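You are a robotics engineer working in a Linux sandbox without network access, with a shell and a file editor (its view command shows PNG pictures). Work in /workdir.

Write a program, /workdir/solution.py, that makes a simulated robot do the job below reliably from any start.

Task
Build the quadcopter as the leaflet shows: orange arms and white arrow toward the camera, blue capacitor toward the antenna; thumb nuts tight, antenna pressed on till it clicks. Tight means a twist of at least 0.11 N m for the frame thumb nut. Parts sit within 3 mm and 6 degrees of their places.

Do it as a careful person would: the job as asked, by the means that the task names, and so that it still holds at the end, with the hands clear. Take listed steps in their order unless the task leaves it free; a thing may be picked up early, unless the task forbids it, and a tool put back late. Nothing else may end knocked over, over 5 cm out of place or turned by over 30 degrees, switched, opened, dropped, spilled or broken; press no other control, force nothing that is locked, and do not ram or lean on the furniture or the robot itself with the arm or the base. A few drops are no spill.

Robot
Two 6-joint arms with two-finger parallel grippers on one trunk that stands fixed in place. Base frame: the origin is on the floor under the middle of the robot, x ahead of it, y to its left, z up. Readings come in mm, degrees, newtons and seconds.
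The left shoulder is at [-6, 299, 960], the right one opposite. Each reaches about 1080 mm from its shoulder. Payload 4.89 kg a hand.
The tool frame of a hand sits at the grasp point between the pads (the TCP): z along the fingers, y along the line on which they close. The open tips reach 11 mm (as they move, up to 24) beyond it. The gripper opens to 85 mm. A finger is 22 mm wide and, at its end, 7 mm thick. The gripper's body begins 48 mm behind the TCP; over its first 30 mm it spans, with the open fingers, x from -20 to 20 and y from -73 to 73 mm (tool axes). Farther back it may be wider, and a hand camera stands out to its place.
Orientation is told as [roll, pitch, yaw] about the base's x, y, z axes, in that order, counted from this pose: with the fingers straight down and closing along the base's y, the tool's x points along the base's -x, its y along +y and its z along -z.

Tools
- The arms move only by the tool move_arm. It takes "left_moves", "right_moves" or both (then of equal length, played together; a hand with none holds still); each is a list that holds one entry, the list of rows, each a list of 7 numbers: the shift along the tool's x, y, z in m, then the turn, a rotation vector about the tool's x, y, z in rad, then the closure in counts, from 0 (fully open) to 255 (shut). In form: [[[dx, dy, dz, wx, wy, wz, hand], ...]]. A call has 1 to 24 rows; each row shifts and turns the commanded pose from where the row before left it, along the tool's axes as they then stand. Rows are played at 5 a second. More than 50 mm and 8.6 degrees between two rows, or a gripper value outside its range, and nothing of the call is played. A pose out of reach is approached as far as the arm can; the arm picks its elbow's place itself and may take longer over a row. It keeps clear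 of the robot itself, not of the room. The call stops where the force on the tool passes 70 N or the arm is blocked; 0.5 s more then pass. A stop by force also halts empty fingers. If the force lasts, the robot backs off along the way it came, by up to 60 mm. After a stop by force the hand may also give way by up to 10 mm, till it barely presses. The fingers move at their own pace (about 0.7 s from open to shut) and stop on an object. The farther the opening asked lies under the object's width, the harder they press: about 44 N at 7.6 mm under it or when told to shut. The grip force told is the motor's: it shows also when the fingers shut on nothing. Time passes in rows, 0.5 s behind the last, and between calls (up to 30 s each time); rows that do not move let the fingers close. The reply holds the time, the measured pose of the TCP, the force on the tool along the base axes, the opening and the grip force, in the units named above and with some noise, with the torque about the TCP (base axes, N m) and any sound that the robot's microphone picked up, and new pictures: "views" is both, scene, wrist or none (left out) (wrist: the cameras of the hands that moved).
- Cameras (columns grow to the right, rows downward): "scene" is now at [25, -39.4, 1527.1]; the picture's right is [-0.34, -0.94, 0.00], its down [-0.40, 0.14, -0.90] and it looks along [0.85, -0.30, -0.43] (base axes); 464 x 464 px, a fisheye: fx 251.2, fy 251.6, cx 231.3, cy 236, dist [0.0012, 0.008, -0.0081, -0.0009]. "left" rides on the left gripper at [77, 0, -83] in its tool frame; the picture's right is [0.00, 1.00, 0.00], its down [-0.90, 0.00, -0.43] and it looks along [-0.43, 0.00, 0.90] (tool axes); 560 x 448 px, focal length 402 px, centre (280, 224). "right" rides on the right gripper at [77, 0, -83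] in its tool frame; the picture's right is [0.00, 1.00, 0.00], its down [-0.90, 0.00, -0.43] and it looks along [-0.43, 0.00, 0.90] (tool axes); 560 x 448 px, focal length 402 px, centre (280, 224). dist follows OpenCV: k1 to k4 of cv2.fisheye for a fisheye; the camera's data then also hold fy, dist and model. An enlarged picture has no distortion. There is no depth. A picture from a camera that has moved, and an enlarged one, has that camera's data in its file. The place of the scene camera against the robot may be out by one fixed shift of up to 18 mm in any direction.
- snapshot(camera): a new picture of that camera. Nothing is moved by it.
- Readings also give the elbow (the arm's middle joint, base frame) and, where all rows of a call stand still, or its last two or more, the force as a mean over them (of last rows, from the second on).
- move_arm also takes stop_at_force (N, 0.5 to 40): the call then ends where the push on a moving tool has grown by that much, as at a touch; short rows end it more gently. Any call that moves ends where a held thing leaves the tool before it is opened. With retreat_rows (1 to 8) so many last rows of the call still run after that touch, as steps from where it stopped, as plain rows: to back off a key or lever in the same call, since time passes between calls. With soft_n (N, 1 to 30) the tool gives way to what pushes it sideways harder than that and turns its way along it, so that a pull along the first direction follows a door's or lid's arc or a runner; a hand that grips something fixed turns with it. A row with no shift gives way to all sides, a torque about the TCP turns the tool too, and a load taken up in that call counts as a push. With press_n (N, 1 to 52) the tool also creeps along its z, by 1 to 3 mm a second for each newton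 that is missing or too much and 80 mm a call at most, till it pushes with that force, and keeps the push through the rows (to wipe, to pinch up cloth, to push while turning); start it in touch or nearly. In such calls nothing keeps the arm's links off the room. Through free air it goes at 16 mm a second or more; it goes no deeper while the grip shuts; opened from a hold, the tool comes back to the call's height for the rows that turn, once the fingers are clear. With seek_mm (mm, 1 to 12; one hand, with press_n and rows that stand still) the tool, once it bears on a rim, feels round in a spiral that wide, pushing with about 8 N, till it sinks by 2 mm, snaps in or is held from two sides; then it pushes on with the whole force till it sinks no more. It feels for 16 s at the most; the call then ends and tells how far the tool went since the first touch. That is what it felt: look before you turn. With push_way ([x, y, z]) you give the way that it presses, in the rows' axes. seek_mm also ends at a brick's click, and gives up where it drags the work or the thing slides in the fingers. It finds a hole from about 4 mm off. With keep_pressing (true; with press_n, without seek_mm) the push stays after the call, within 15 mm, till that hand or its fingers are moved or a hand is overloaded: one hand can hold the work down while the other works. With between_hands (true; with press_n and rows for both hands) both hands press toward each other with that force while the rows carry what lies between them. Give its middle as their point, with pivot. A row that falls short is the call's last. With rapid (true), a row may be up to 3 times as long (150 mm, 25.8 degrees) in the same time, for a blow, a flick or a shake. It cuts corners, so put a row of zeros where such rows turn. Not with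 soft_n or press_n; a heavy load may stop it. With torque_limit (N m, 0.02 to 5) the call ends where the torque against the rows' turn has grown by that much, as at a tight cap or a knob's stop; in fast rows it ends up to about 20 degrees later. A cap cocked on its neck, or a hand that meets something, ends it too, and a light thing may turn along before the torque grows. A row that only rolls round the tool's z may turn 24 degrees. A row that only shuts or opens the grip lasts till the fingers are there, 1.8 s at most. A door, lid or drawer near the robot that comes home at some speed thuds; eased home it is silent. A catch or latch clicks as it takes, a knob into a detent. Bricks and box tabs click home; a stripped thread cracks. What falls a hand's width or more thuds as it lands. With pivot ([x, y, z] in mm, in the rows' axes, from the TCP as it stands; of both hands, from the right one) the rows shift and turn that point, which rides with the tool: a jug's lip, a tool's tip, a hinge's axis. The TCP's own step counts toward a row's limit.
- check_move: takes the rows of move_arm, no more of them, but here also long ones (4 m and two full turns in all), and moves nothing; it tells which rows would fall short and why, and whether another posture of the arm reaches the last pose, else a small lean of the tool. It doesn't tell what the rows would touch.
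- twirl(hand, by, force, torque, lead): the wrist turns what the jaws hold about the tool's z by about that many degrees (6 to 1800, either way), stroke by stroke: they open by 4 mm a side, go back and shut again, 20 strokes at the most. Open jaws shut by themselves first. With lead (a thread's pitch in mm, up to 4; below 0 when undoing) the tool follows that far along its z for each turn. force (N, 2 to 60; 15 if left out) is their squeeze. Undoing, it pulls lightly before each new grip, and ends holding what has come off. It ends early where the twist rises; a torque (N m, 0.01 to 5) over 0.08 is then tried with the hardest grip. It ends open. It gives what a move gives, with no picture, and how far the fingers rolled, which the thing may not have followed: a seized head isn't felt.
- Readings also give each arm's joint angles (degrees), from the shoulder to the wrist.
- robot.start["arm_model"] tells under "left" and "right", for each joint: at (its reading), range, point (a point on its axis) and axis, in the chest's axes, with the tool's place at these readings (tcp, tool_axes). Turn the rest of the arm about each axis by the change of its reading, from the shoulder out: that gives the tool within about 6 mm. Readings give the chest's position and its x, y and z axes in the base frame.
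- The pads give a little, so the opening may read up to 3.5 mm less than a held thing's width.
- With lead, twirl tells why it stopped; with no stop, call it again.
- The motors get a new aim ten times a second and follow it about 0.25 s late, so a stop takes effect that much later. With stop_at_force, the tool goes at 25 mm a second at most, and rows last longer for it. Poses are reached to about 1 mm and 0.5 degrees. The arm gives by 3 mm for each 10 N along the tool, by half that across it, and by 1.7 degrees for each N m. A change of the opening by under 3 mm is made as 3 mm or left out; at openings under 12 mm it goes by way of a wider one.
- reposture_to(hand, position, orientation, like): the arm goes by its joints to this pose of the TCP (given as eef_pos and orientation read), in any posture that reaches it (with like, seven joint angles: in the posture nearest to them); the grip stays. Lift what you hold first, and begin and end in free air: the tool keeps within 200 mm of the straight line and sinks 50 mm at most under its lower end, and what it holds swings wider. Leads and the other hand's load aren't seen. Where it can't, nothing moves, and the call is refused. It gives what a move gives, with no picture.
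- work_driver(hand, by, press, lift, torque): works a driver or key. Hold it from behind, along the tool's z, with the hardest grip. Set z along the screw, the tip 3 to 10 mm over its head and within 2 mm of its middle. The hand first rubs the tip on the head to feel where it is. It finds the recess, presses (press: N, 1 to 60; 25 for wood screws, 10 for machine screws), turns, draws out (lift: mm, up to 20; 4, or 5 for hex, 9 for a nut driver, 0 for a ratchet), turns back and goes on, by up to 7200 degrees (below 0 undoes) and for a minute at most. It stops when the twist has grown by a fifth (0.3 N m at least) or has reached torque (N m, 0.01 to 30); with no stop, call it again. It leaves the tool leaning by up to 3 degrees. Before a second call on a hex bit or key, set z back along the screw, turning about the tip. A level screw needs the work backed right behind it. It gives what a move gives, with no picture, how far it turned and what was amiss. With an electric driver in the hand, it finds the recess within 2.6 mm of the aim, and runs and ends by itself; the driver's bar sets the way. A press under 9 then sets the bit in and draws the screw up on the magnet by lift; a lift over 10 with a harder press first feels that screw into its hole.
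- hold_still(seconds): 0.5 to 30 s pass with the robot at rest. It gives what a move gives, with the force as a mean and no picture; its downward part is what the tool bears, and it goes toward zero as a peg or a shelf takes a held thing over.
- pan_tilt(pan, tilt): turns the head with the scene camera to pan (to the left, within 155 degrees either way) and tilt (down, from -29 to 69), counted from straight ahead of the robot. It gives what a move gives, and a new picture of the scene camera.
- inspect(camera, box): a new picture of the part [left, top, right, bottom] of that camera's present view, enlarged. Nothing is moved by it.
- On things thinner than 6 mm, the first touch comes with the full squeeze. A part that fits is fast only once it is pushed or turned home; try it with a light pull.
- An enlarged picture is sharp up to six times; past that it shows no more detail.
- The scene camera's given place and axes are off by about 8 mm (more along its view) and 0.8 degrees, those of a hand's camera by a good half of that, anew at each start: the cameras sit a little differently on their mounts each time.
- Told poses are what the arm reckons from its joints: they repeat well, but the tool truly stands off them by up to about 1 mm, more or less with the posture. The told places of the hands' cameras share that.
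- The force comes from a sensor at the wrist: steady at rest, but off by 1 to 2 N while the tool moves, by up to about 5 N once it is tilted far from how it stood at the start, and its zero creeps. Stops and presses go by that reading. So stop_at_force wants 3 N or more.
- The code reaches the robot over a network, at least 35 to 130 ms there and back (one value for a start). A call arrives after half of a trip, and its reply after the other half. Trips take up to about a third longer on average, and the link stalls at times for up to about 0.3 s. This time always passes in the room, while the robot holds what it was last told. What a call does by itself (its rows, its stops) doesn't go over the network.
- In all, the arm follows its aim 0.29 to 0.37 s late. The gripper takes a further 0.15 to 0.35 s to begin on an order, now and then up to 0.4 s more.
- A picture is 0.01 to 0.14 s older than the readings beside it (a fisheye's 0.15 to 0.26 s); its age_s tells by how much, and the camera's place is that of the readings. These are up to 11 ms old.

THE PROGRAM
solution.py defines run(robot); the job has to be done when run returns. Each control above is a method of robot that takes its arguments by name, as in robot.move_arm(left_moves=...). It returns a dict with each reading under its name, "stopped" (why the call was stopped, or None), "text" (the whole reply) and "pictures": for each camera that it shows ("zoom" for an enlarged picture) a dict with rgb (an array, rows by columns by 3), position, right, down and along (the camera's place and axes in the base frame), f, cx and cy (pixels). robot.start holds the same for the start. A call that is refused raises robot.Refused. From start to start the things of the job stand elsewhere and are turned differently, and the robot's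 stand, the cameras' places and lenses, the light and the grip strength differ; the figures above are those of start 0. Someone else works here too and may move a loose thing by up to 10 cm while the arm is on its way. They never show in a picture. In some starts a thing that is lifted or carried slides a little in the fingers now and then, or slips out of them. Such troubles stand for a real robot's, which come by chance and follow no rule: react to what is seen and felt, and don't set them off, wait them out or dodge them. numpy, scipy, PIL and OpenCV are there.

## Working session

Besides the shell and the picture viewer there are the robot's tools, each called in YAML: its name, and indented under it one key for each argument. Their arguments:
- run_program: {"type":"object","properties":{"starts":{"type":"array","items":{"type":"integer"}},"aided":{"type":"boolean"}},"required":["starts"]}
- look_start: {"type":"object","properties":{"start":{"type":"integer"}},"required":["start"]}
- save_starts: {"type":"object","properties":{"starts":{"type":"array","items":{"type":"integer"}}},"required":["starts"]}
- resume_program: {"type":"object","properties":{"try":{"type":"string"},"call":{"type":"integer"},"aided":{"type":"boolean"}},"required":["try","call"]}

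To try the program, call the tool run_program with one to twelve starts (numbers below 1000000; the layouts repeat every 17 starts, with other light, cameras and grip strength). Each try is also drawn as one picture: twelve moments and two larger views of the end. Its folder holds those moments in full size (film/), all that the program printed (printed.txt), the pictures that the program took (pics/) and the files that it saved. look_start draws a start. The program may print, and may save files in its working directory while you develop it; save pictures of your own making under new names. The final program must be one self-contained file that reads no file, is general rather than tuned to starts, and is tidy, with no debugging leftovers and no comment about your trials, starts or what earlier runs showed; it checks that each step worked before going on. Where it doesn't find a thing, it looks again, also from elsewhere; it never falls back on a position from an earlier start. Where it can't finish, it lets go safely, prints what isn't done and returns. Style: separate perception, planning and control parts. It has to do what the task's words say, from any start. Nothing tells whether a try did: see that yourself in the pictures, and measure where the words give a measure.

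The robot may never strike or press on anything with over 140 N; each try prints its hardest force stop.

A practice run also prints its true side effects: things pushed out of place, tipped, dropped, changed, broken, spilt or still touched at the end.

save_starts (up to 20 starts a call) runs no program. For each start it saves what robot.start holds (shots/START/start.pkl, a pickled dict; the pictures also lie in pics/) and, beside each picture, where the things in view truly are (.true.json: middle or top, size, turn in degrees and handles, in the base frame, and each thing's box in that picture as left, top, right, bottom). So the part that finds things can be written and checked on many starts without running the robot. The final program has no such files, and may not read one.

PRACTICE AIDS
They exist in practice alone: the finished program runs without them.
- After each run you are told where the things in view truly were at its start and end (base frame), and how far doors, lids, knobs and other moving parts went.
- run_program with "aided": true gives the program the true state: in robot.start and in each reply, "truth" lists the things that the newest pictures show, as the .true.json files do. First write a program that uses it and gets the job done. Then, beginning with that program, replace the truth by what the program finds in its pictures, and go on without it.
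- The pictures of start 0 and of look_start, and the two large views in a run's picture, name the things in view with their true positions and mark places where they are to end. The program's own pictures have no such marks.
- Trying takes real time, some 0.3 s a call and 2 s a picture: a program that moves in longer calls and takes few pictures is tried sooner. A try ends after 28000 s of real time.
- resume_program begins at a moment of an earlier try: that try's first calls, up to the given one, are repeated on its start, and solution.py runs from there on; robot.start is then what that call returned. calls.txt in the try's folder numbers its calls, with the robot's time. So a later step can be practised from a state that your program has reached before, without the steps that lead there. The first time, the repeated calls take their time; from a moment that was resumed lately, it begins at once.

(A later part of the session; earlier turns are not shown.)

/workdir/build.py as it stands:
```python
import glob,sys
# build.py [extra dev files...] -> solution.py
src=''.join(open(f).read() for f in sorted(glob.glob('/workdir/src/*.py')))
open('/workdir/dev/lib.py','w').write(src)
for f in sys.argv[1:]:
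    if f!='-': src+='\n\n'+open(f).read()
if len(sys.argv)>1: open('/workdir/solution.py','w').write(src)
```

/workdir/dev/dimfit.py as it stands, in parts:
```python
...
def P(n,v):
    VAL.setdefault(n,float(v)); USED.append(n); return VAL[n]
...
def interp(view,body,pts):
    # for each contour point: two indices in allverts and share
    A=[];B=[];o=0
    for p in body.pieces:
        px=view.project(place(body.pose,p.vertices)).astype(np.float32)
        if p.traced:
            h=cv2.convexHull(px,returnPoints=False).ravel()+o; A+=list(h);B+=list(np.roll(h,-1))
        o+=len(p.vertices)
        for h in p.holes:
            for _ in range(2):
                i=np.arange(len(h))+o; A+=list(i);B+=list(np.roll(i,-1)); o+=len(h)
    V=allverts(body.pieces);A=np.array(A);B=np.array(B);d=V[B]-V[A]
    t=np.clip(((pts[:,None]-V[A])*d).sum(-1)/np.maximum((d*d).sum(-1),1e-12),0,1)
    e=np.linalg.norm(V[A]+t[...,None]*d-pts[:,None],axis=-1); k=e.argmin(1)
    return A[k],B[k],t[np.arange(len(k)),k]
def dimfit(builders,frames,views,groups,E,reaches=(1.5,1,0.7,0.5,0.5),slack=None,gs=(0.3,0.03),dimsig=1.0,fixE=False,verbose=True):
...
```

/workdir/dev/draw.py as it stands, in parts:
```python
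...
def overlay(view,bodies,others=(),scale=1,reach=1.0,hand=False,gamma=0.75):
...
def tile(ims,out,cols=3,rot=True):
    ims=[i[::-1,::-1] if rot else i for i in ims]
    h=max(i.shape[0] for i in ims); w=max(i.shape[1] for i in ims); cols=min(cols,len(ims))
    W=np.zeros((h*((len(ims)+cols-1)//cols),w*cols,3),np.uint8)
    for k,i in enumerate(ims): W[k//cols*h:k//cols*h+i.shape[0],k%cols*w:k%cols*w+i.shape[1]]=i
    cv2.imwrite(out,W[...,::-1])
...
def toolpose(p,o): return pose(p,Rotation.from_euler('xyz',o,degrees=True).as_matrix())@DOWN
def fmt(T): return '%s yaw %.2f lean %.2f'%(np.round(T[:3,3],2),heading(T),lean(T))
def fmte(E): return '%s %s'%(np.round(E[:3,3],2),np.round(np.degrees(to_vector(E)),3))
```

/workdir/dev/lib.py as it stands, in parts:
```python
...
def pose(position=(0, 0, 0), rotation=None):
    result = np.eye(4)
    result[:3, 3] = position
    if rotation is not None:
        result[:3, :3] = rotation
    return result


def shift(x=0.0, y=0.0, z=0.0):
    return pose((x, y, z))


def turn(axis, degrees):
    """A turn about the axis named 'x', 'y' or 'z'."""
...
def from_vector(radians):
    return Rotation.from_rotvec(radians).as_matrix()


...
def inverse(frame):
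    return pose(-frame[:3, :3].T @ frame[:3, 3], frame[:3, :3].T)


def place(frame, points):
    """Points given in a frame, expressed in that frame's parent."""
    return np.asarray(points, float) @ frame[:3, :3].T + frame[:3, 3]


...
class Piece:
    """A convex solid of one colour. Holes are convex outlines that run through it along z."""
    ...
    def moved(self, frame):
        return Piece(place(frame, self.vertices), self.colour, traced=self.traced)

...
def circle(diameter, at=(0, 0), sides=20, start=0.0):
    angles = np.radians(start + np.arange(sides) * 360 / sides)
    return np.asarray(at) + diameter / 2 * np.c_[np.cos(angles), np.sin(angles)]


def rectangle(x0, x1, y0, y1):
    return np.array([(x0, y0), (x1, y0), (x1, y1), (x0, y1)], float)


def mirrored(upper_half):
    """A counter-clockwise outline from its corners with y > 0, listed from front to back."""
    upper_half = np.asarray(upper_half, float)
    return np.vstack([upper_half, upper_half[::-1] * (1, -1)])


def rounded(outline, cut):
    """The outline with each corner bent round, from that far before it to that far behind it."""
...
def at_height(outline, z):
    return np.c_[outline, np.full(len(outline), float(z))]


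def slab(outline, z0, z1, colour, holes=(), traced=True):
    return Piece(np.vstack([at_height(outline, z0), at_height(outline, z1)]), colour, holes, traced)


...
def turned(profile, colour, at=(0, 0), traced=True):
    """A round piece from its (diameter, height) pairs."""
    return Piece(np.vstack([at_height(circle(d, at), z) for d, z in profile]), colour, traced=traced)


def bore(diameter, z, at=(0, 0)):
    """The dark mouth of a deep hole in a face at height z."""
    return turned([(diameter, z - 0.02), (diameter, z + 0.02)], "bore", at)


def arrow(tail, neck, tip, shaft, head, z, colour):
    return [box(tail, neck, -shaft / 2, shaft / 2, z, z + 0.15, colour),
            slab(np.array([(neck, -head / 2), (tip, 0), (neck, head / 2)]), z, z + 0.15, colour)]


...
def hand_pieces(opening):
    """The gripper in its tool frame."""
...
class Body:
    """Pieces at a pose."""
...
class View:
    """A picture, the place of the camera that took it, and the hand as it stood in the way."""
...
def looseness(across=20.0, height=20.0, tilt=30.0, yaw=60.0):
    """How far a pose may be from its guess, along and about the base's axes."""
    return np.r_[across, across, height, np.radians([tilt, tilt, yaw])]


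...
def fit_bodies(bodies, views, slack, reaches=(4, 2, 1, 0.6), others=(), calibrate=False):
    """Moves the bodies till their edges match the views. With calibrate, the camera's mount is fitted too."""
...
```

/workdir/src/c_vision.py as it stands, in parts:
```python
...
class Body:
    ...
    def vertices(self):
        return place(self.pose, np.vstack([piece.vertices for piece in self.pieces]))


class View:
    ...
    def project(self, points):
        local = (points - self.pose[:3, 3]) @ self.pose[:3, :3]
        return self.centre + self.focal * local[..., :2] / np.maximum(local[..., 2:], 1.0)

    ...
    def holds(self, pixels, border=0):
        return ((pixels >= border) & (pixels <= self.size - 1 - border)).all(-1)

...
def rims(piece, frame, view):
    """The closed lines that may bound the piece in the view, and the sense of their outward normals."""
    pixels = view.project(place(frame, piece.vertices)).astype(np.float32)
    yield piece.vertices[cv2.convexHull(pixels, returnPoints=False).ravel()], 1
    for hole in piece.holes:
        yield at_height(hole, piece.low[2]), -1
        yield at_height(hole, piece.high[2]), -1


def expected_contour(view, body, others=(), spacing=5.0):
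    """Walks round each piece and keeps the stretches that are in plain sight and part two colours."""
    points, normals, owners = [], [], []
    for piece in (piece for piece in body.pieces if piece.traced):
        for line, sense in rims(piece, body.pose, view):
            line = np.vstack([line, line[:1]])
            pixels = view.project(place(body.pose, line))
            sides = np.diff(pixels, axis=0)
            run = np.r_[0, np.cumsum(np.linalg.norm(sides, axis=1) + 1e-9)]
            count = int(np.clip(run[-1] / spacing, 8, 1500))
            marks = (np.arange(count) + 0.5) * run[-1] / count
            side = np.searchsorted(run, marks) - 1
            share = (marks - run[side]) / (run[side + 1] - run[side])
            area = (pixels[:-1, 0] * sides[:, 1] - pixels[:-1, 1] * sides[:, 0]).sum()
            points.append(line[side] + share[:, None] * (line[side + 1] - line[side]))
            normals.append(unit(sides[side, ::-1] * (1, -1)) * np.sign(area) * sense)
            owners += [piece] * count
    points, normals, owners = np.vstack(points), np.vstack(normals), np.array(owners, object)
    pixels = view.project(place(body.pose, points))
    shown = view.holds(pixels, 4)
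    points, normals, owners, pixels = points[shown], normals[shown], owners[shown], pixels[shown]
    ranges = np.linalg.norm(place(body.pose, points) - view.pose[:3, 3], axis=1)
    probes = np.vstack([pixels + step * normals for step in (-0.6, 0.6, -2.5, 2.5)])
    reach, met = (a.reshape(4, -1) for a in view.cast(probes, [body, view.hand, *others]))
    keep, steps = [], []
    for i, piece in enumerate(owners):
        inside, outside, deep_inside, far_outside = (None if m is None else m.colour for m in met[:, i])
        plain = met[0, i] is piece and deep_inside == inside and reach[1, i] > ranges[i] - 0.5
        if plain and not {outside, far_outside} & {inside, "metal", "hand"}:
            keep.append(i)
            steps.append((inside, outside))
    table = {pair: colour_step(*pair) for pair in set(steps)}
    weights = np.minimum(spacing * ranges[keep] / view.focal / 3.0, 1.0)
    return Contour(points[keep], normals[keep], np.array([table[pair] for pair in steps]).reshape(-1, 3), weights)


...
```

View /workdir/pics/b.png

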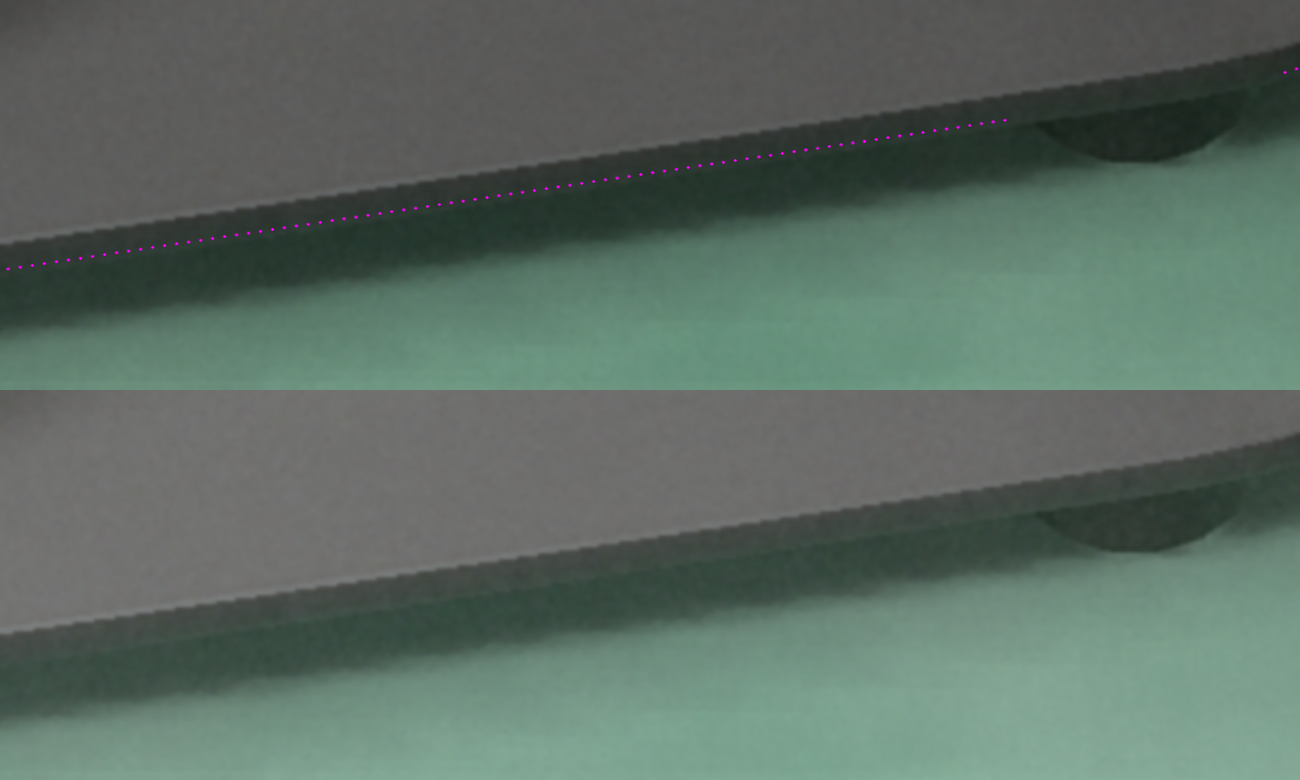

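```bash
cd /workdir && python3 - <<'E'
import re
s=open('src/c_vision.py').read()
s=s.replace('''    """The closed lines that may bound the piece in the view, and the sense of their outward normals."""
    pixels = view.project(place(frame, piece.vertices)).astype(np.float32)
    yield piece.vertices[cv2.convexHull(pixels, returnPoints=False).ravel()], 1
    for hole in piece.holes:
        yield at_height(hole, piece.low[2]), -1
        yield at_height(hole, piece.high[2]), -1
''','''    """The closed lines that may show as edges: each with the sense of its outward normal, and whether it is
    the crease between a plate's lit top and its darker side."""
    pixels = view.project(place(frame, piece.vertices)).astype(np.float32)
    yield piece.vertices[cv2.convexHull(pixels, returnPoints=False).ravel()], 1, False
    if piece.holes:
        yield piece.vertices[piece.vertices[:, 2] == piece.high[2]], 1, True
    for hole in piece.holes:
        yield at_height(hole, piece.low[2]), -1, False
        yield at_height(hole, piece.high[2]), -1, False
        yield at_height(hole, piece.high[2]), -1, True
''')
s=s.replace('''    points, normals, owners = [], [], []
''','''    points, normals, owners, creases = [], [], [], []
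''').replace("for line, sense in rims(","for line, sense, crease in rims(").replace('''            owners += [piece] * count
    points, normals, owners = np.vstack(points), np.vstack(normals), np.array(owners, object)
    pixels = view.project(place(body.pose, points))
    shown = view.holds(pixels, 4)
    points, normals, owners, pixels = points[shown], normals[shown], owners[shown], pixels[shown]
''','''            owners += [piece] * count
            creases += [crease] * count
    pixels = view.project(place(body.pose, np.vstack(points)))
    shown = view.holds(pixels, 4)
    points, normals, pixels = np.vstack(points)[shown], np.vstack(normals)[shown], pixels[shown]
    owners, creases = np.array(owners, object)[shown], np.array(creases)[shown]
''').replace('''        if plain and not {outside, far_outside} & {inside, "metal", "hand"}:
            keep.append(i)
            steps.append((inside, outside))
''','''        if plain and creases[i] and met[3, i] is piece:
            keep.append(i)
            steps.append((inside, "bore"))
        elif plain and not creases[i] and not {outside, far_outside} & {inside, "metal", "hand"}:
            keep.append(i)
            steps.append((inside, outside))
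''')
open('src/c_vision.py','w').write(s)
s=open('dev/dimfit.py').read()
s=s.replace('''            h=cv2.convexHull(px,returnPoints=False).ravel()+o; A+=list(h);B+=list(np.roll(h,-1))
''','''            h=cv2.convexHull(px,returnPoints=False).ravel()+o; A+=list(h);B+=list(np.roll(h,-1))
            if p.holes: h=np.flatnonzero(p.vertices[:,2]==p.high[2])+o; A+=list(h);B+=list(np.roll(h,-1))
''')
open('dev/dimfit.py','w').write(s)
E
python3 build.py
sed -i 's/P(.bot.,8), top, "black"/P("bot",8), P("ptop",11), "black"/; s/top=P(.top.,11)/top=11/' dev/t6.py && python3 dev/t6.py | head -7
python3 -c "
import json
for t in json.load(open('runs/004_start0/truth.json')): print(t)
" | cut -c1-200
```

```text
1.5 [ 0.94 -3.07 10.29] [-0.089 -0.461  0.181] foc -0.0000 [0.78] med 0.035
1 [ 0.92 -3.02 10.26] [-0.087 -0.458  0.182] foc -0.0000 [0.8] med 0.025
0.7 [ 0.92 -3.02 10.26] [-0.088 -0.458  0.183] foc -0.0000 [0.8] med 0.023
0.5 [ 0.94 -3.05 10.28] [-0.092 -0.462  0.185] foc -0.0000 [0.8] med 0.022
0.5 [ 0.95 -3.05 10.27] [-0.093 -0.463  0.185] foc -0.0000 [0.8] med 0.021
xf=78.00(0.04) yf=17.95(0.02) x1=40.07(0.08) w=28.90(0.01) x2=-39.98(0.05) xr=-92.89(0.04) yr=9.94(0.02) c0=6.87(0.09) c1=6.91(0.13) c2=6.87(0.09) wa=-8.07(0.03) wb=8.24(0.03) wy=9.07(0.02) wc=4.24(0.08) va=-68.04(0.05) vb=-49.78(0.05) vy=5.07(0.02) vc=4.25(0.11) bot=8.75(0.03) ptop=10.66(0.02) a0=49.02(0.04) a1=56.03(0.04) a2=63.12(0.06) as=3.42(0.03) ah=9.91(0.08) sd=4.06(0.01) s0=43.17(0.12) s1=53.73(0.05) st=1.88(0.11) sock=-82.02(0.03) hex=10.96(0.03) hexz=14.59(0.06) pd=5.96(0.04) pz=21.60(0.05)
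[ 908.01 -240.09  740.18] yaw 99.75 lean 0.15
{'name': 'bottom plate', 'centre': [908.0, -248.0, 767.0], 'size': [171.0, 58.0, 55.0], 'yaw': 100.0, 'tilt': 0, 'foot_top_z': [740.0, 795.0]}
{'name': 'orange motor arm', 'centre': [727.0, 145.0, 763.0], 'size': [140.0, 28.0, 49.0], 'yaw': 55.0, 'tilt': 3, 'foot_top_z': [735.0, 791.0]}
{'name': 'standoff', 'centre': [761.0, -511.0, 758.0], 'size': [10.0, 10.0, 28.0], 'yaw': 23.0, 'tilt': 0, 'foot_top_z': [744.0, 772.0]}
{'name': 'orange motor arm', 'centre': [883.0, -1.0, 769.0], 'size': [140.0, 28.0, 49.0], 'yaw': -91.0, 'tilt': 0, 'foot_top_z': [744.0, 793.0]}
{'name': 'standoff', 'centre': [860.0, -616.0, 758.0], 'size': [10.0, 10.0, 28.0], 'yaw': 143.0, 'tilt': 0, 'foot_top_z': [744.0, 772.0]}
{'name': 'teal motor arm', 'centre': [833.0, 0.0, 769.0], 'size': [140.0, 28.0, 49.0], 'yaw': -91.0, 'tilt': 0, 'foot_top_z': [744.0, 793.0]}
{'name': 'standoff', 'centre': [736.0, -604.0, 754.0], 'size': [10.0, 10.0, 28.0], 'yaw': 167.0, 'tilt': 0, 'foot_top_z': [740.0, 768.0]}
{'name': 'teal motor arm', 'centre': [933.0, -2.0, 769.0], 'size': [140.0, 28.0, 49.0], 'yaw': -91.0, 'tilt': 0, 'foot_top_z': [744.0, 793.0]}
{'name': 'standoff', 'centre': [802.0, -575.0, 758.0], 'size': [10.0, 10.0, 28.0], 'yaw': 1.0, 'tilt': 0, 'foot_top_z': [744.0, 772.0]}
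{'name': 'clamp plate', 'centre': [781.0, -703.0, 770.0], 'size': [82.0, 58.0, 24.0], 'yaw': -147.0, 'tilt': 5, 'foot_top_z': [754.0, 786.0]}
{'name': 'speed controller board', 'centre': [885.0, -487.0, 749.0], 'size': [59.0, 42.0, 10.0], 'yaw': -90.0, 'tilt': 0, 'foot_top_z': [744.0, 754.0]}
{'name': 'nose camera', 'centre': [811.0, 126.0, 757.0], 'size': [28.0, 32.0, 27.0], 'yaw': -91.0, 'tilt': 0, 'foot_top_z': [744.0, 771.0]}
{'name': 'top plate', 'centre': [866.0, -691.0, 755.0], 'size': [136.0, 58.0, 4.0], 'yaw': -2.0, 'tilt': 0, 'foot_top_z': [753.0, 757.0]}
{'name': 'frame thumb nut', 'centre': [791.0, -475.0, 750.0], 'size': [17.0, 17.0, 12.0], 'yaw': -90.0, 'tilt': 0, 'foot_top_z': [744.0, 756.0]}
{'name': 'frame thumb nut', 'centre': [897.0, -588.0, 750.0], 'size': [17.0, 17.0, 12.0], 'yaw': 162.0, 'tilt': 0, 'foot_top_z': [744.0, 756.0]}
{'name': 'tail antenna', 'centre': [897.0, 129.0, 780.0], 'size': [18.0, 18.0, 72.0], 'yaw': -91.0, 'tilt': 0, 'foot_top_z': [744.0, 816.0]}
{'name': 'flight controller board', 'centre': [943.0, -493.0, 748.0], 'size': [39.0, 39.0, 8.0], 'yaw': -90.0, 'tilt': 0, 'foot_top_z': [744.0, 752.0]}
{'name': 'frame thumb nut', 'centre': [1038.0, -538.0, 746.0], 'size': [17.0, 17.0, 12.0], 'yaw': 71.0, 'tilt': 0, 'foot_top_z': [740.0, 752.0]}
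{'name': 'frame thumb nut', 'centre': [985.0, -580.0, 746.0], 'size': [17.0, 17.0, 12.0], 'yaw': -124.0, 'tilt': 0, 'foot_top_z': [740.0, 752.0]}
{'name': 'quadcopter leaflet', 'centre': [1135.0, -231.0, 873.0], 'size': [420.0, 193.0, 265.0], 'yaw': -81.0, 'tilt': 0, 'foot_top_z': [740.0, 1005.0]}
```

```bash
cd /workdir && cat > dev/t7.py <<'E'
from dimfit import *
def clamp():
    holes = [circle(P('chole',4.5), at) for at in STUDS] + [circle(P('cmid',16))]
    pieces = [slab(rounded(rectangle(-P('cx',41), P('cx',41), -P('cy',29), P('cy',29)), P('cc',7)), P('cz0',0.5), 2.2, "black", holes)]
    for a,b in CORNERS:
        at=(a*P('pin',15.25),b*P('pin',15.25))
        pieces += [slab(circle(P('chex',6.2), at, 6,P('chexa',0)), 2.5, P('chexz',5), "steel"), turned([(3, 5), (3, 22.5), (1.4, 24)], "metal", at)]
    return pieces
def grom(colour):
    pieces = []
    for at in STACK_PINS:
        pieces += [turned([(6.2, 0), (7, 1.2), (7, 3.2)], colour, at, traced=False),
                   turned([(P('gd',7), 4.8), (P('gd',7), P('gz',6.8)), (P('gt',6.2), 8)], colour, at), bore(P('gb',3.7), 8, at)]
    return pieces
def esc():
    capacitor = turned([(P('capd',10)-1, 0), (P('capd',10), 0.6), (P('capd',10), P('capl',15)-.6), (P('capd',10)-1, P('capl',15))], "blue").moved(shift(P('capx',-38), 0, P('capz',5)) @ turn("y", 90))
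    return grom("purple") + [
        slab(rounded(rectangle(-P('ex',21), P('ex',21), -P('ey',21), P('ey',21)), P('ec',4)), 3.2, P('ez',4.8), "green"),
        box(P('hx0',-10.5), P('hx1',10.5), -P('hy',17), P('hy',17), 4.8, P('hz',8), "red"), box(-11, 11, -17, 17, 0.2, 3.2, "black", traced=False),
        box(-10.5, 10.5, 17.8, 20.5, 4.8, 4.9, "metal"), box(-10.5, 10.5, -20.5, -17.8, 4.8, 4.9, "metal"),
        box(-23, -19, -2.5, 2.5, 4.8, 6, "metal"), capacitor]
def fc():
    return grom("yellow") + arrow(P('fa0',2), P('fa1',10), P('fa2',18), P('fas',3.8), P('fah',11), P('fz',4.8), "white") + [
        slab(rounded(rectangle(-P('fx',19.5), P('fx',19.5), -P('fx',19.5), P('fx',19.5)), P('fc',4)), 3.2, P('fz',4.8), "blue"),
        box(P('k0',-10), P('k1',0), -P('ky',5), P('ky',5), 4.8, 6, "black"), box(-17, -11.8, -8.2, 8.2, 4.8, 5.5, "metal"),
        box(P('j0',-6), P('j1',6), P('j2',13.8), P('j3',18.8), 4.8, P('jz',8), "white"), box(-4.4, 4.4, -19.3, -12.3, 4.8, 8, "metal"),
        box(-11, 11, -15, 15, 0.2, 3.2, "black", traced=False)]
def top():
    outline = rounded(mirrored([(P('tx',68), P('ty',17)), (P('t1',39), P('tw',29)), (P('t2',-39), P('tw',29)), (P('txr',-68), P('tyr',17))]), P('tc',7))
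    holes = [circle(P('thole',4.5), at) for at in STUDS]
    holes += [rounded(rectangle(-P('sl',11), P('sl',11), s*P('sly',22.5) - P('slw',1.5), s*P('sly',22.5) + P('slw',1.5)), 1.2) for s in (1,-1)]
    holes += [rounded(rectangle(s*P('twx',56.5) - P('twa',4.5), s*P('twx',56.5) + P('twa',4.5), -P('twy',8), P('twy',8)), P('twc',3)) for s in (1,-1)]
    return [slab(outline, P('tz0',0.5), 2.2, "black", holes), box(P('pa',-46), P('pb',46), -P('py',10), P('py',10), 2.5, P('pz',3.7), "grey")]
def nut():
    return [turned([(13, 0), (13, P('nz',2.5))], "gold"), turned([(P('nd',16.8), P('nz',2.5)), (P('nd',16.8), P('nh',12))], "gold"), bore(P('nb',3.8), P('nh',12))]
def so():
    return [turned([(P('sod',10)-.8, 0), (P('sod',10), 0.5), (P('sod',10), 27.5), (P('sod',10)-.8, 28)], "red"), bore(P('sob',4.5), 28)]
def frm(b,c,yaw,tilt=None):
    V=np.vstack([p.vertices for p in b()]); m=(V.min(0)+V.max(0))/2
    return shift(*c)@turn('z',yaw)@(np.eye(4) if tilt is None else tilt)@shift(*-m)
D=pickle.load(open('runs/006_start0/data.pkl','rb')); c=pickle.load(open('dev/cal0c.pkl','rb')); E=c['E']
GA=np.array([78/118/.735,1,97/118/.787]); H=hand_pieces(85.2)
idx=[i for i in range(48,80) if i%8]
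V=[View(D[i]['pic'],E,GA,Body(H,toolpose(*D[i]['pose'][:2]))) for i in idx]
bs=[esc,fc,top,clamp,nut,so]
fr=[frm(esc,(885,-487,749),-90),frm(fc,(943,-493,748),-90),frm(top,(866,-691,755),-2),frm(clamp,(781,-703,770),-147),frm(nut,(897,-588,750),0),frm(so,(860,-616,758),0)]
F=fit_bodies([Body(b(),f) for b,f in zip(bs,fr)],V,looseness(3,3,6,3),(2,1.5,1,1)); fr=[f.pose for f in F]
for f in F: print(fmt(f.pose),round(f.support,2))
L=looseness(3,3,6,3)
B,E,G=dimfit(bs,fr,V,[(i-48)//8 for i in idx],E,fixE=True,slack=[L]*4+[looseness(3,1,.1,1)]*2,gs=(0.4,0.05))
for g in G: print(fmte(g))
pickle.dump([b.pose for b in B],open('dev/right0.pkl','wb'))
tile([overlay(V[i],B) for i in (0,1,2,3,4,5,6,7,11)],'pics/a.png')
E
python3 dev/t7.py
```

```text
[ 885.93 -495.41  743.92] yaw -90.06 lean 0.07 0.84
[ 943.81 -493.63  743.93] yaw -90.05 lean 0.21 0.92
[ 866.85 -691.36  753.08] yaw -1.81 lean 0.13 0.74
[ 780.55 -703.26  758.38] yaw -147.38 lean 5.38 0.73
[ 897.   -588.    743.99] yaw 0.00 lean 0.00 0.0
[ 859.42 -616.14  744.27] yaw 0.30 lean 3.58 0.78
1.5 [ 0.95 -3.05 10.27] [-0.093 -0.463  0.185] foc 0.0000 [0.87 0.95 0.75 0.75 0.   0.93] med 0.052
1 [ 0.95 -3.05 10.27] [-0.093 -0.463  0.185] foc 0.0000 [0.88 0.96 0.76 0.76 0.   1.  ] med 0.041
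0.7 [ 0.95 -3.05 10.27] [-0.093 -0.463  0.185] foc 0.0000 [0.88 0.98 0.77 0.76 0.   0.97] med 0.038
0.5 [ 0.95 -3.05 10.27] [-0.093 -0.463  0.185] foc 0.0000 [0.88 0.99 0.79 0.77 0.   0.95] med 0.036
0.5 [ 0.95 -3.05 10.27] [-0.093 -0.463  0.185] foc 0.0000 [0.88 0.99 0.79 0.77 0.   0.92] med 0.036
capd=9.66(0.04) capl=15.42(0.10) capx=-38.26(0.08) capz=5.13(0.04) gd=7.27(0.02) gz=6.82(0.09) gt=6.48(0.03) gb=3.79(0.02) ex=20.83(0.02) ey=20.94(0.02) ec=3.81(0.10) ez=4.85(0.04) hx0=-10.40(0.02) hx1=10.43(0.02) hy=16.88(0.03) hz=7.85(0.03) fa0=1.93(0.05) fa1=9.93(0.04) fa2=17.96(0.08) fas=3.94(0.06) fah=11.21(0.13) fz=4.97(0.02) fx=19.44(0.02) fc=4.01(0.12) k0=-10.00(0.04) k1=-0.03(0.03) ky=5.07(0.04) j0=-5.96(0.07) j1=5.91(0.05) j2=14.04(0.13) j3=18.92(0.08) jz=7.79(0.08) tx=67.86(0.05) ty=16.91(0.05) t1=40.01(0.13) tw=28.85(0.01) t2=-40.08(0.13) txr=-67.98(0.92) tyr=16.95(0.40) tc=6.83(0.14) thole=4.42(0.04) sl=10.86(0.04) sly=22.47(0.02) slw=1.58(0.02) twx=56.38(0.04) twa=4.55(0.03) twy=8.05(0.06) twc=3.18(0.17) tz0=0.08(0.02) pa=-45.77(0.05) pb=45.81(0.04) py=9.88(0.01) pz=3.63(0.02) chole=4.49(0.04) cmid=16.20(0.06) cx=40.92(0.02) cy=28.88(0.02) cc=8.84(0.08) cz0=0.12(0.03) pin=15.25(0.02) chex=5.88(0.05) chexa=-0.89(0.82) chexz=5.50(0.08) nz=2.50(1.00) nd=16.80(1.00) nh=12.00(1.00) nb=3.80(1.00) sod=10.35(0.22) sob=2.59(0.63)
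[ 885.77 -495.47  744.2 ] yaw -89.97 lean 0.09
[ 943.62 -493.67  744.12] yaw -90.06 lean 0.11
[ 866.9  -691.35  753.37] yaw -1.78 lean 0.08
[ 780.47 -703.22  758.7 ] yaw -147.37 lean 5.39
[ 897.   -588.    743.99] yaw 0.00 lean 0.00
[ 859.57 -616.25  744.18] yaw 0.30 lean 3.57
[ 0.09 -0.13 -0.04] [-0.026 -0.015  0.023]
[ 0.16  0.12 -0.06] [ 0.005 -0.012 -0.005]
[0.06 0.14 0.11] [-0.018 -0.017 -0.075]
[-0.01 -0.21  0.05] [-0.064 -0.008 -0.009]
```

View /workdir/pics/a.png

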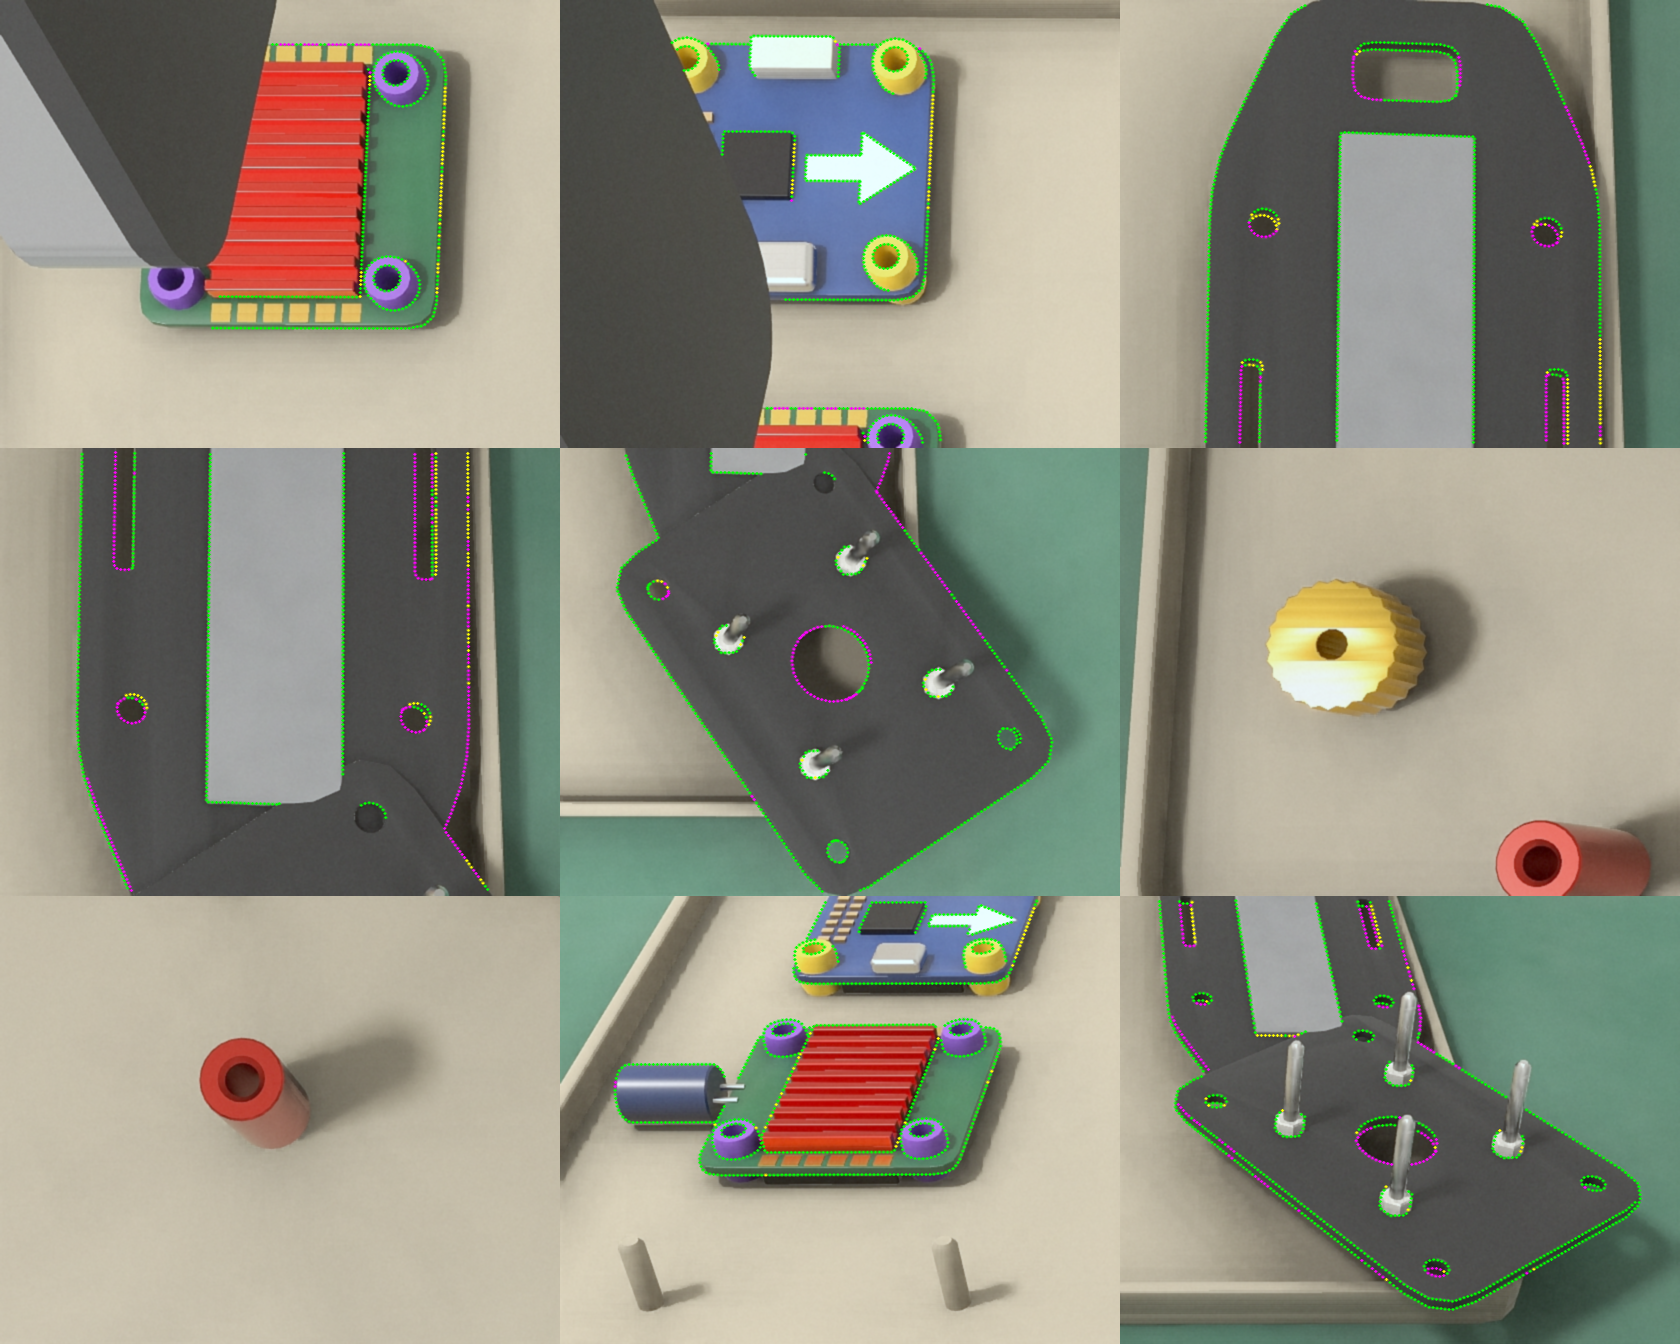

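```bash
cd /workdir && sed -i 's/(897,-588,750)/(791,-475,750)/; s/(860,-616,758)/(802,-575,758)/; s/for i in (0,1,2,3,4,5,6,7,11)/for i in (5,6,12,13,19,20)/' dev/t7.py && python3 dev/t7.py | grep -o 'nz=.*\|^\[.*yaw.*' ; cp pics/a.png pics/b.png
cat > dev/t8.py <<'E'
from dimfit import *
def arm(colour='orange'):
    motor = (P('mx',106), 0)
    root = rounded(mirrored([(35, P('w35',5.7)), (10, P('w10',6.5)), (P('root',-20.3), P('w0',6.5))]), [0.1, 5, P('rc',3.5), P('rc',3.5), 5, 0.1])
    sw=P('sw',6.25); s0=P('s0',35); s1=P('s1',63)
    return [slab(root, P('b0',0.3), 4.7, "black", [circle(P('ahole',4.5)), circle(P('ahole',4.5), (-PEG_SPACING, 0))]),
            box(20, 35, -3.3, 3.3, 5, 7, "black"),
            Piece(np.vstack([at_height(rectangle(s0, s1, -sw, sw), z) for z in (P('sz0',-0.3), P('sz1',6.8))]
                            + [at_height(rectangle(s0+.6, s1-.6, -sw+.65, sw-.65), P('sz1',6.8)+.8)]), colour),
            slab(mirrored([(83,P('w83',5.7)),(63,P('w63',5.7))]), 0.3, 4.7, "black"), box(63, 93, -3.3, 3.3, 5, 7, "black"),
            slab(np.vstack([[(83, P('w83',5.7)), (83, -P('w83',5.7))], circle(P('pad',28), motor)]), 0.3, 4.7, "black"),
            turned([(P('fd0',18), -11), (P('fd1',27.5), -1), (P('fd1',27.5), 0)], colour, motor, traced=False),
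            turned([(P('md',27.6), 5), (P('md',27.6), P('mz',20.3)), (25, P('mz',20.3)+1.2)], "black", motor),
            turned([(25, 21.5), (25, 21.6)], "metal", motor),
            turned([(5, 21.6), (5, 38)], "metal", motor)]
def cam():
    lens = turned([(13, 0), (P('ld',16), 4), (P('ld',16), P('ll',9)), (10, P('ll',9)+3)], "black").moved(shift(6, 0, P('lz',16)) @ turn("y", 75))
    pieces = [box(P('nx0',-10), P('nx1',7.5), -P('ny',16), P('ny',16), 0, P('nb',5), "crimson"), box(P('bx0',-9), P('bx1',5), -9.5, 9.5, 5, P('bz',24), "black"), lens]
    for side in (1, -1):
        pieces += [slab(rounded(rectangle(P('cx0',-10), P('cx1',7), *sorted((P('cy0',9.5) * side, P('ny',16) * side))), 1.2), 5, P('cz',24), "crimson"),
                   bore(P('chole',4.4),P('cz',24), (0, P('chy',11.5) * side))]
    return pieces
def ant():
    return [turned([(P('gd',12), 0), (P('gd',12), P('g1',9))], "gold"), turned([(P('bd',12), P('g1',9)), (P('bd',12), P('b1',16)), (P('bd2',8), P('b2',18))], "black"),
            turned([(P('sd',5), 18), (P('sd',5), P('c0',52))], "black"), turned([(P('cd0',7), P('c0',52)), (P('cd',17.6), P('c1',56)), (P('cd',17.6), P('c2',69.5)), (P('cd3',14), 72)], "red")]
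def frm(b,c,yaw,tilt=None):
    V=np.vstack([p.vertices for p in b()]); m=(V.min(0)+V.max(0))/2
    return shift(*c)@turn('z',yaw)@(np.eye(4) if tilt is None else tilt)@shift(*-m)
D=pickle.load(open('runs/006_start0/data.pkl','rb')); cal=pickle.load(open('dev/cal0.pkl','rb'))
x=cal['left']; E=pose(x[3:6],from_vector(x[:3]/100))
GA=np.array([78/118/.62,1,97/118/.86]); H=hand_pieces(85.2)
idx=[i for i in range(80,120) if i%5]
V=[View(D[i]['pic'],E,GA,Body(H,toolpose(*D[i]['pose'][:2]))) for i in idx]
bs=[arm,lambda:arm('teal'),lambda:arm('teal'),cam,ant]
fr=[frm(arm,(883,-1,769),-91),frm(arm,(833,0,769),-91),frm(arm,(933,-2,769),-91),frm(cam,(811,126,757),-91),frm(ant,(897,129,780),0)]
F=fit_bodies([Body(b(),f) for b,f in zip(bs,fr)],V,looseness(3,1,1,3),(2,1.5,1,1),calibrate=True); fr=[f.pose for f in F]; E=inverse(V[0].told)@V[0].pose
for f in F: print(fmt(f.pose),round(f.support,2))
L=looseness(3,1,1,3)
B,E,G=dimfit(bs,fr,V,[(i-80)//5 for i in idx],E,slack=[L]*3+[looseness(3,.3,.1,3)]*2,gs=(0.4,0.05),dimsig=0.5)
for g in G: print(fmte(g))
pickle.dump((E,[b.pose for b in B]),open('dev/left0.pkl','wb'))
tile([overlay(V[i],B) for i in (0,1,2,3,8,9,10,11,22)],'pics/a.png')
E
python3 dev/t8.py
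```

```text
[ 885.93 -495.41  743.92] yaw -90.06 lean 0.07 0.84
[ 943.81 -493.63  743.93] yaw -90.05 lean 0.21 0.92
[ 866.85 -691.36  753.08] yaw -1.81 lean 0.13 0.74
[ 780.55 -703.26  758.38] yaw -147.38 lean 5.38 0.73
[ 792.02 -475.05  743.82] yaw -10.07 lean 1.89 0.53
[ 802.32 -575.4   743.26] yaw -12.74 lean 0.27 0.29
nz=2.84(0.09) nd=17.91(0.04) nh=11.75(0.07) nb=4.15(0.07) sod=11.01(0.03) sob=4.16(0.11)
[ 885.71 -495.45  744.21] yaw -89.98 lean 0.09
[ 943.55 -493.65  744.13] yaw -90.05 lean 0.10
[ 866.87 -691.32  753.35] yaw -1.77 lean 0.08
[ 780.45 -703.2   758.66] yaw -147.36 lean 5.39
[ 791.73 -475.22  744.16] yaw -9.89 lean 1.85
[ 802.39 -575.41  744.17] yaw -12.54 lean 0.24
[884.37  48.87 754.31] yaw -90.90 lean 0.60 0.75
[833.85  49.79 754.27] yaw -90.94 lean 0.72 0.76
[934.97  47.55 754.21] yaw -90.98 lean 0.22 0.86
[811.   130.68 743.22] yaw -91.07 lean 0.70 0.69
[897.95 129.27 743.88] yaw -4.75 lean 0.22 0.63
1.5 [-1.33 -0.33 -6.39] [-0.116  0.216  0.056] foc -0.0000 [0.77 0.77 0.84 0.71 0.85] med 0.090
1 [-1.45 -0.45 -6.45] [-0.129  0.239  0.01 ] foc -0.0000 [0.78 0.79 0.83 0.73 0.89] med 0.081
0.7 [-1.45 -0.47 -6.17] [-0.133  0.239  0.002] foc -0.0000 [0.79 0.81 0.82 0.74 0.89] med 0.071
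0.5 [-1.38 -0.5  -6.1 ] [-0.137  0.227  0.003] foc -0.0000 [0.79 0.82 0.82 0.73 0.9 ] med 0.062
0.5 [-1.37 -0.46 -6.12] [-0.133  0.225  0.002] foc -0.0000 [0.77 0.8  0.79 0.73 0.89] med 0.060
mx=106.90(0.06) w35=5.57(0.02) w10=6.49(0.01) root=-20.51(0.04) w0=6.49(0.02) rc=4.39(0.09) sw=6.19(0.01) s0=34.97(0.04) s1=63.02(0.04) b0=0.02(0.01) ahole=4.46(0.03) sz0=0.02(0.02) sz1=6.89(0.02) w83=6.06(0.02) w63=5.80(0.03) pad=28.54(0.06) fd0=18.00(0.50) fd1=27.50(0.50) md=28.24(0.03) mz=20.63(0.04) ld=15.93(0.07) ll=8.49(0.06) lz=16.31(0.06) nx0=-9.93(0.05) nx1=7.58(0.05) ny=16.06(0.02) nb=4.65(0.29) bx0=-8.90(0.04) bx1=4.80(0.06) bz=24.58(0.05) cx0=-10.03(0.04) cx1=6.86(0.04) cy0=9.42(0.03) cz=23.98(0.04) chole=4.29(0.06) chy=11.74(0.05) gd=12.53(0.05) g1=9.05(0.05) bd=11.99(0.03) b1=18.29(0.07) bd2=8.00(0.50) b2=18.00(0.50) sd=5.13(0.02) c0=53.18(0.09) cd0=6.30(0.28) cd=17.70(0.04) c1=57.57(0.06) c2=70.04(0.08) cd3=14.61(0.13)
[884.8   48.93 754.37] yaw -90.81 lean 0.38
[834.03  49.69 754.37] yaw -90.86 lean 0.29
[935.55  48.18 754.33] yaw -90.82 lean 0.28
[810.83 130.91 743.15] yaw -90.97 lean 0.58
[898.18 129.8  743.54] yaw -2.84 lean 0.13
[-0.07 -0.01  0.5 ] [ 0.011 -0.021 -0.018]
[-0.18  0.18  0.59] [ 0.014  0.035 -0.009]
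[ 0.4  -0.13  0.48] [-0.008  0.017 -0.061]
[0.02 0.2  0.3 ] [ 0.029 -0.017  0.013]
[-0.17 -0.03  0.28] [-0.018  0.005  0.024]
[ 0.12 -0.05  0.41] [-0.013  0.011  0.019]
[-0.07 -0.26 -1.33] [-0.012 -0.019  0.016]
[-0.06  0.1  -1.23] [-0.003 -0.012  0.016]
```

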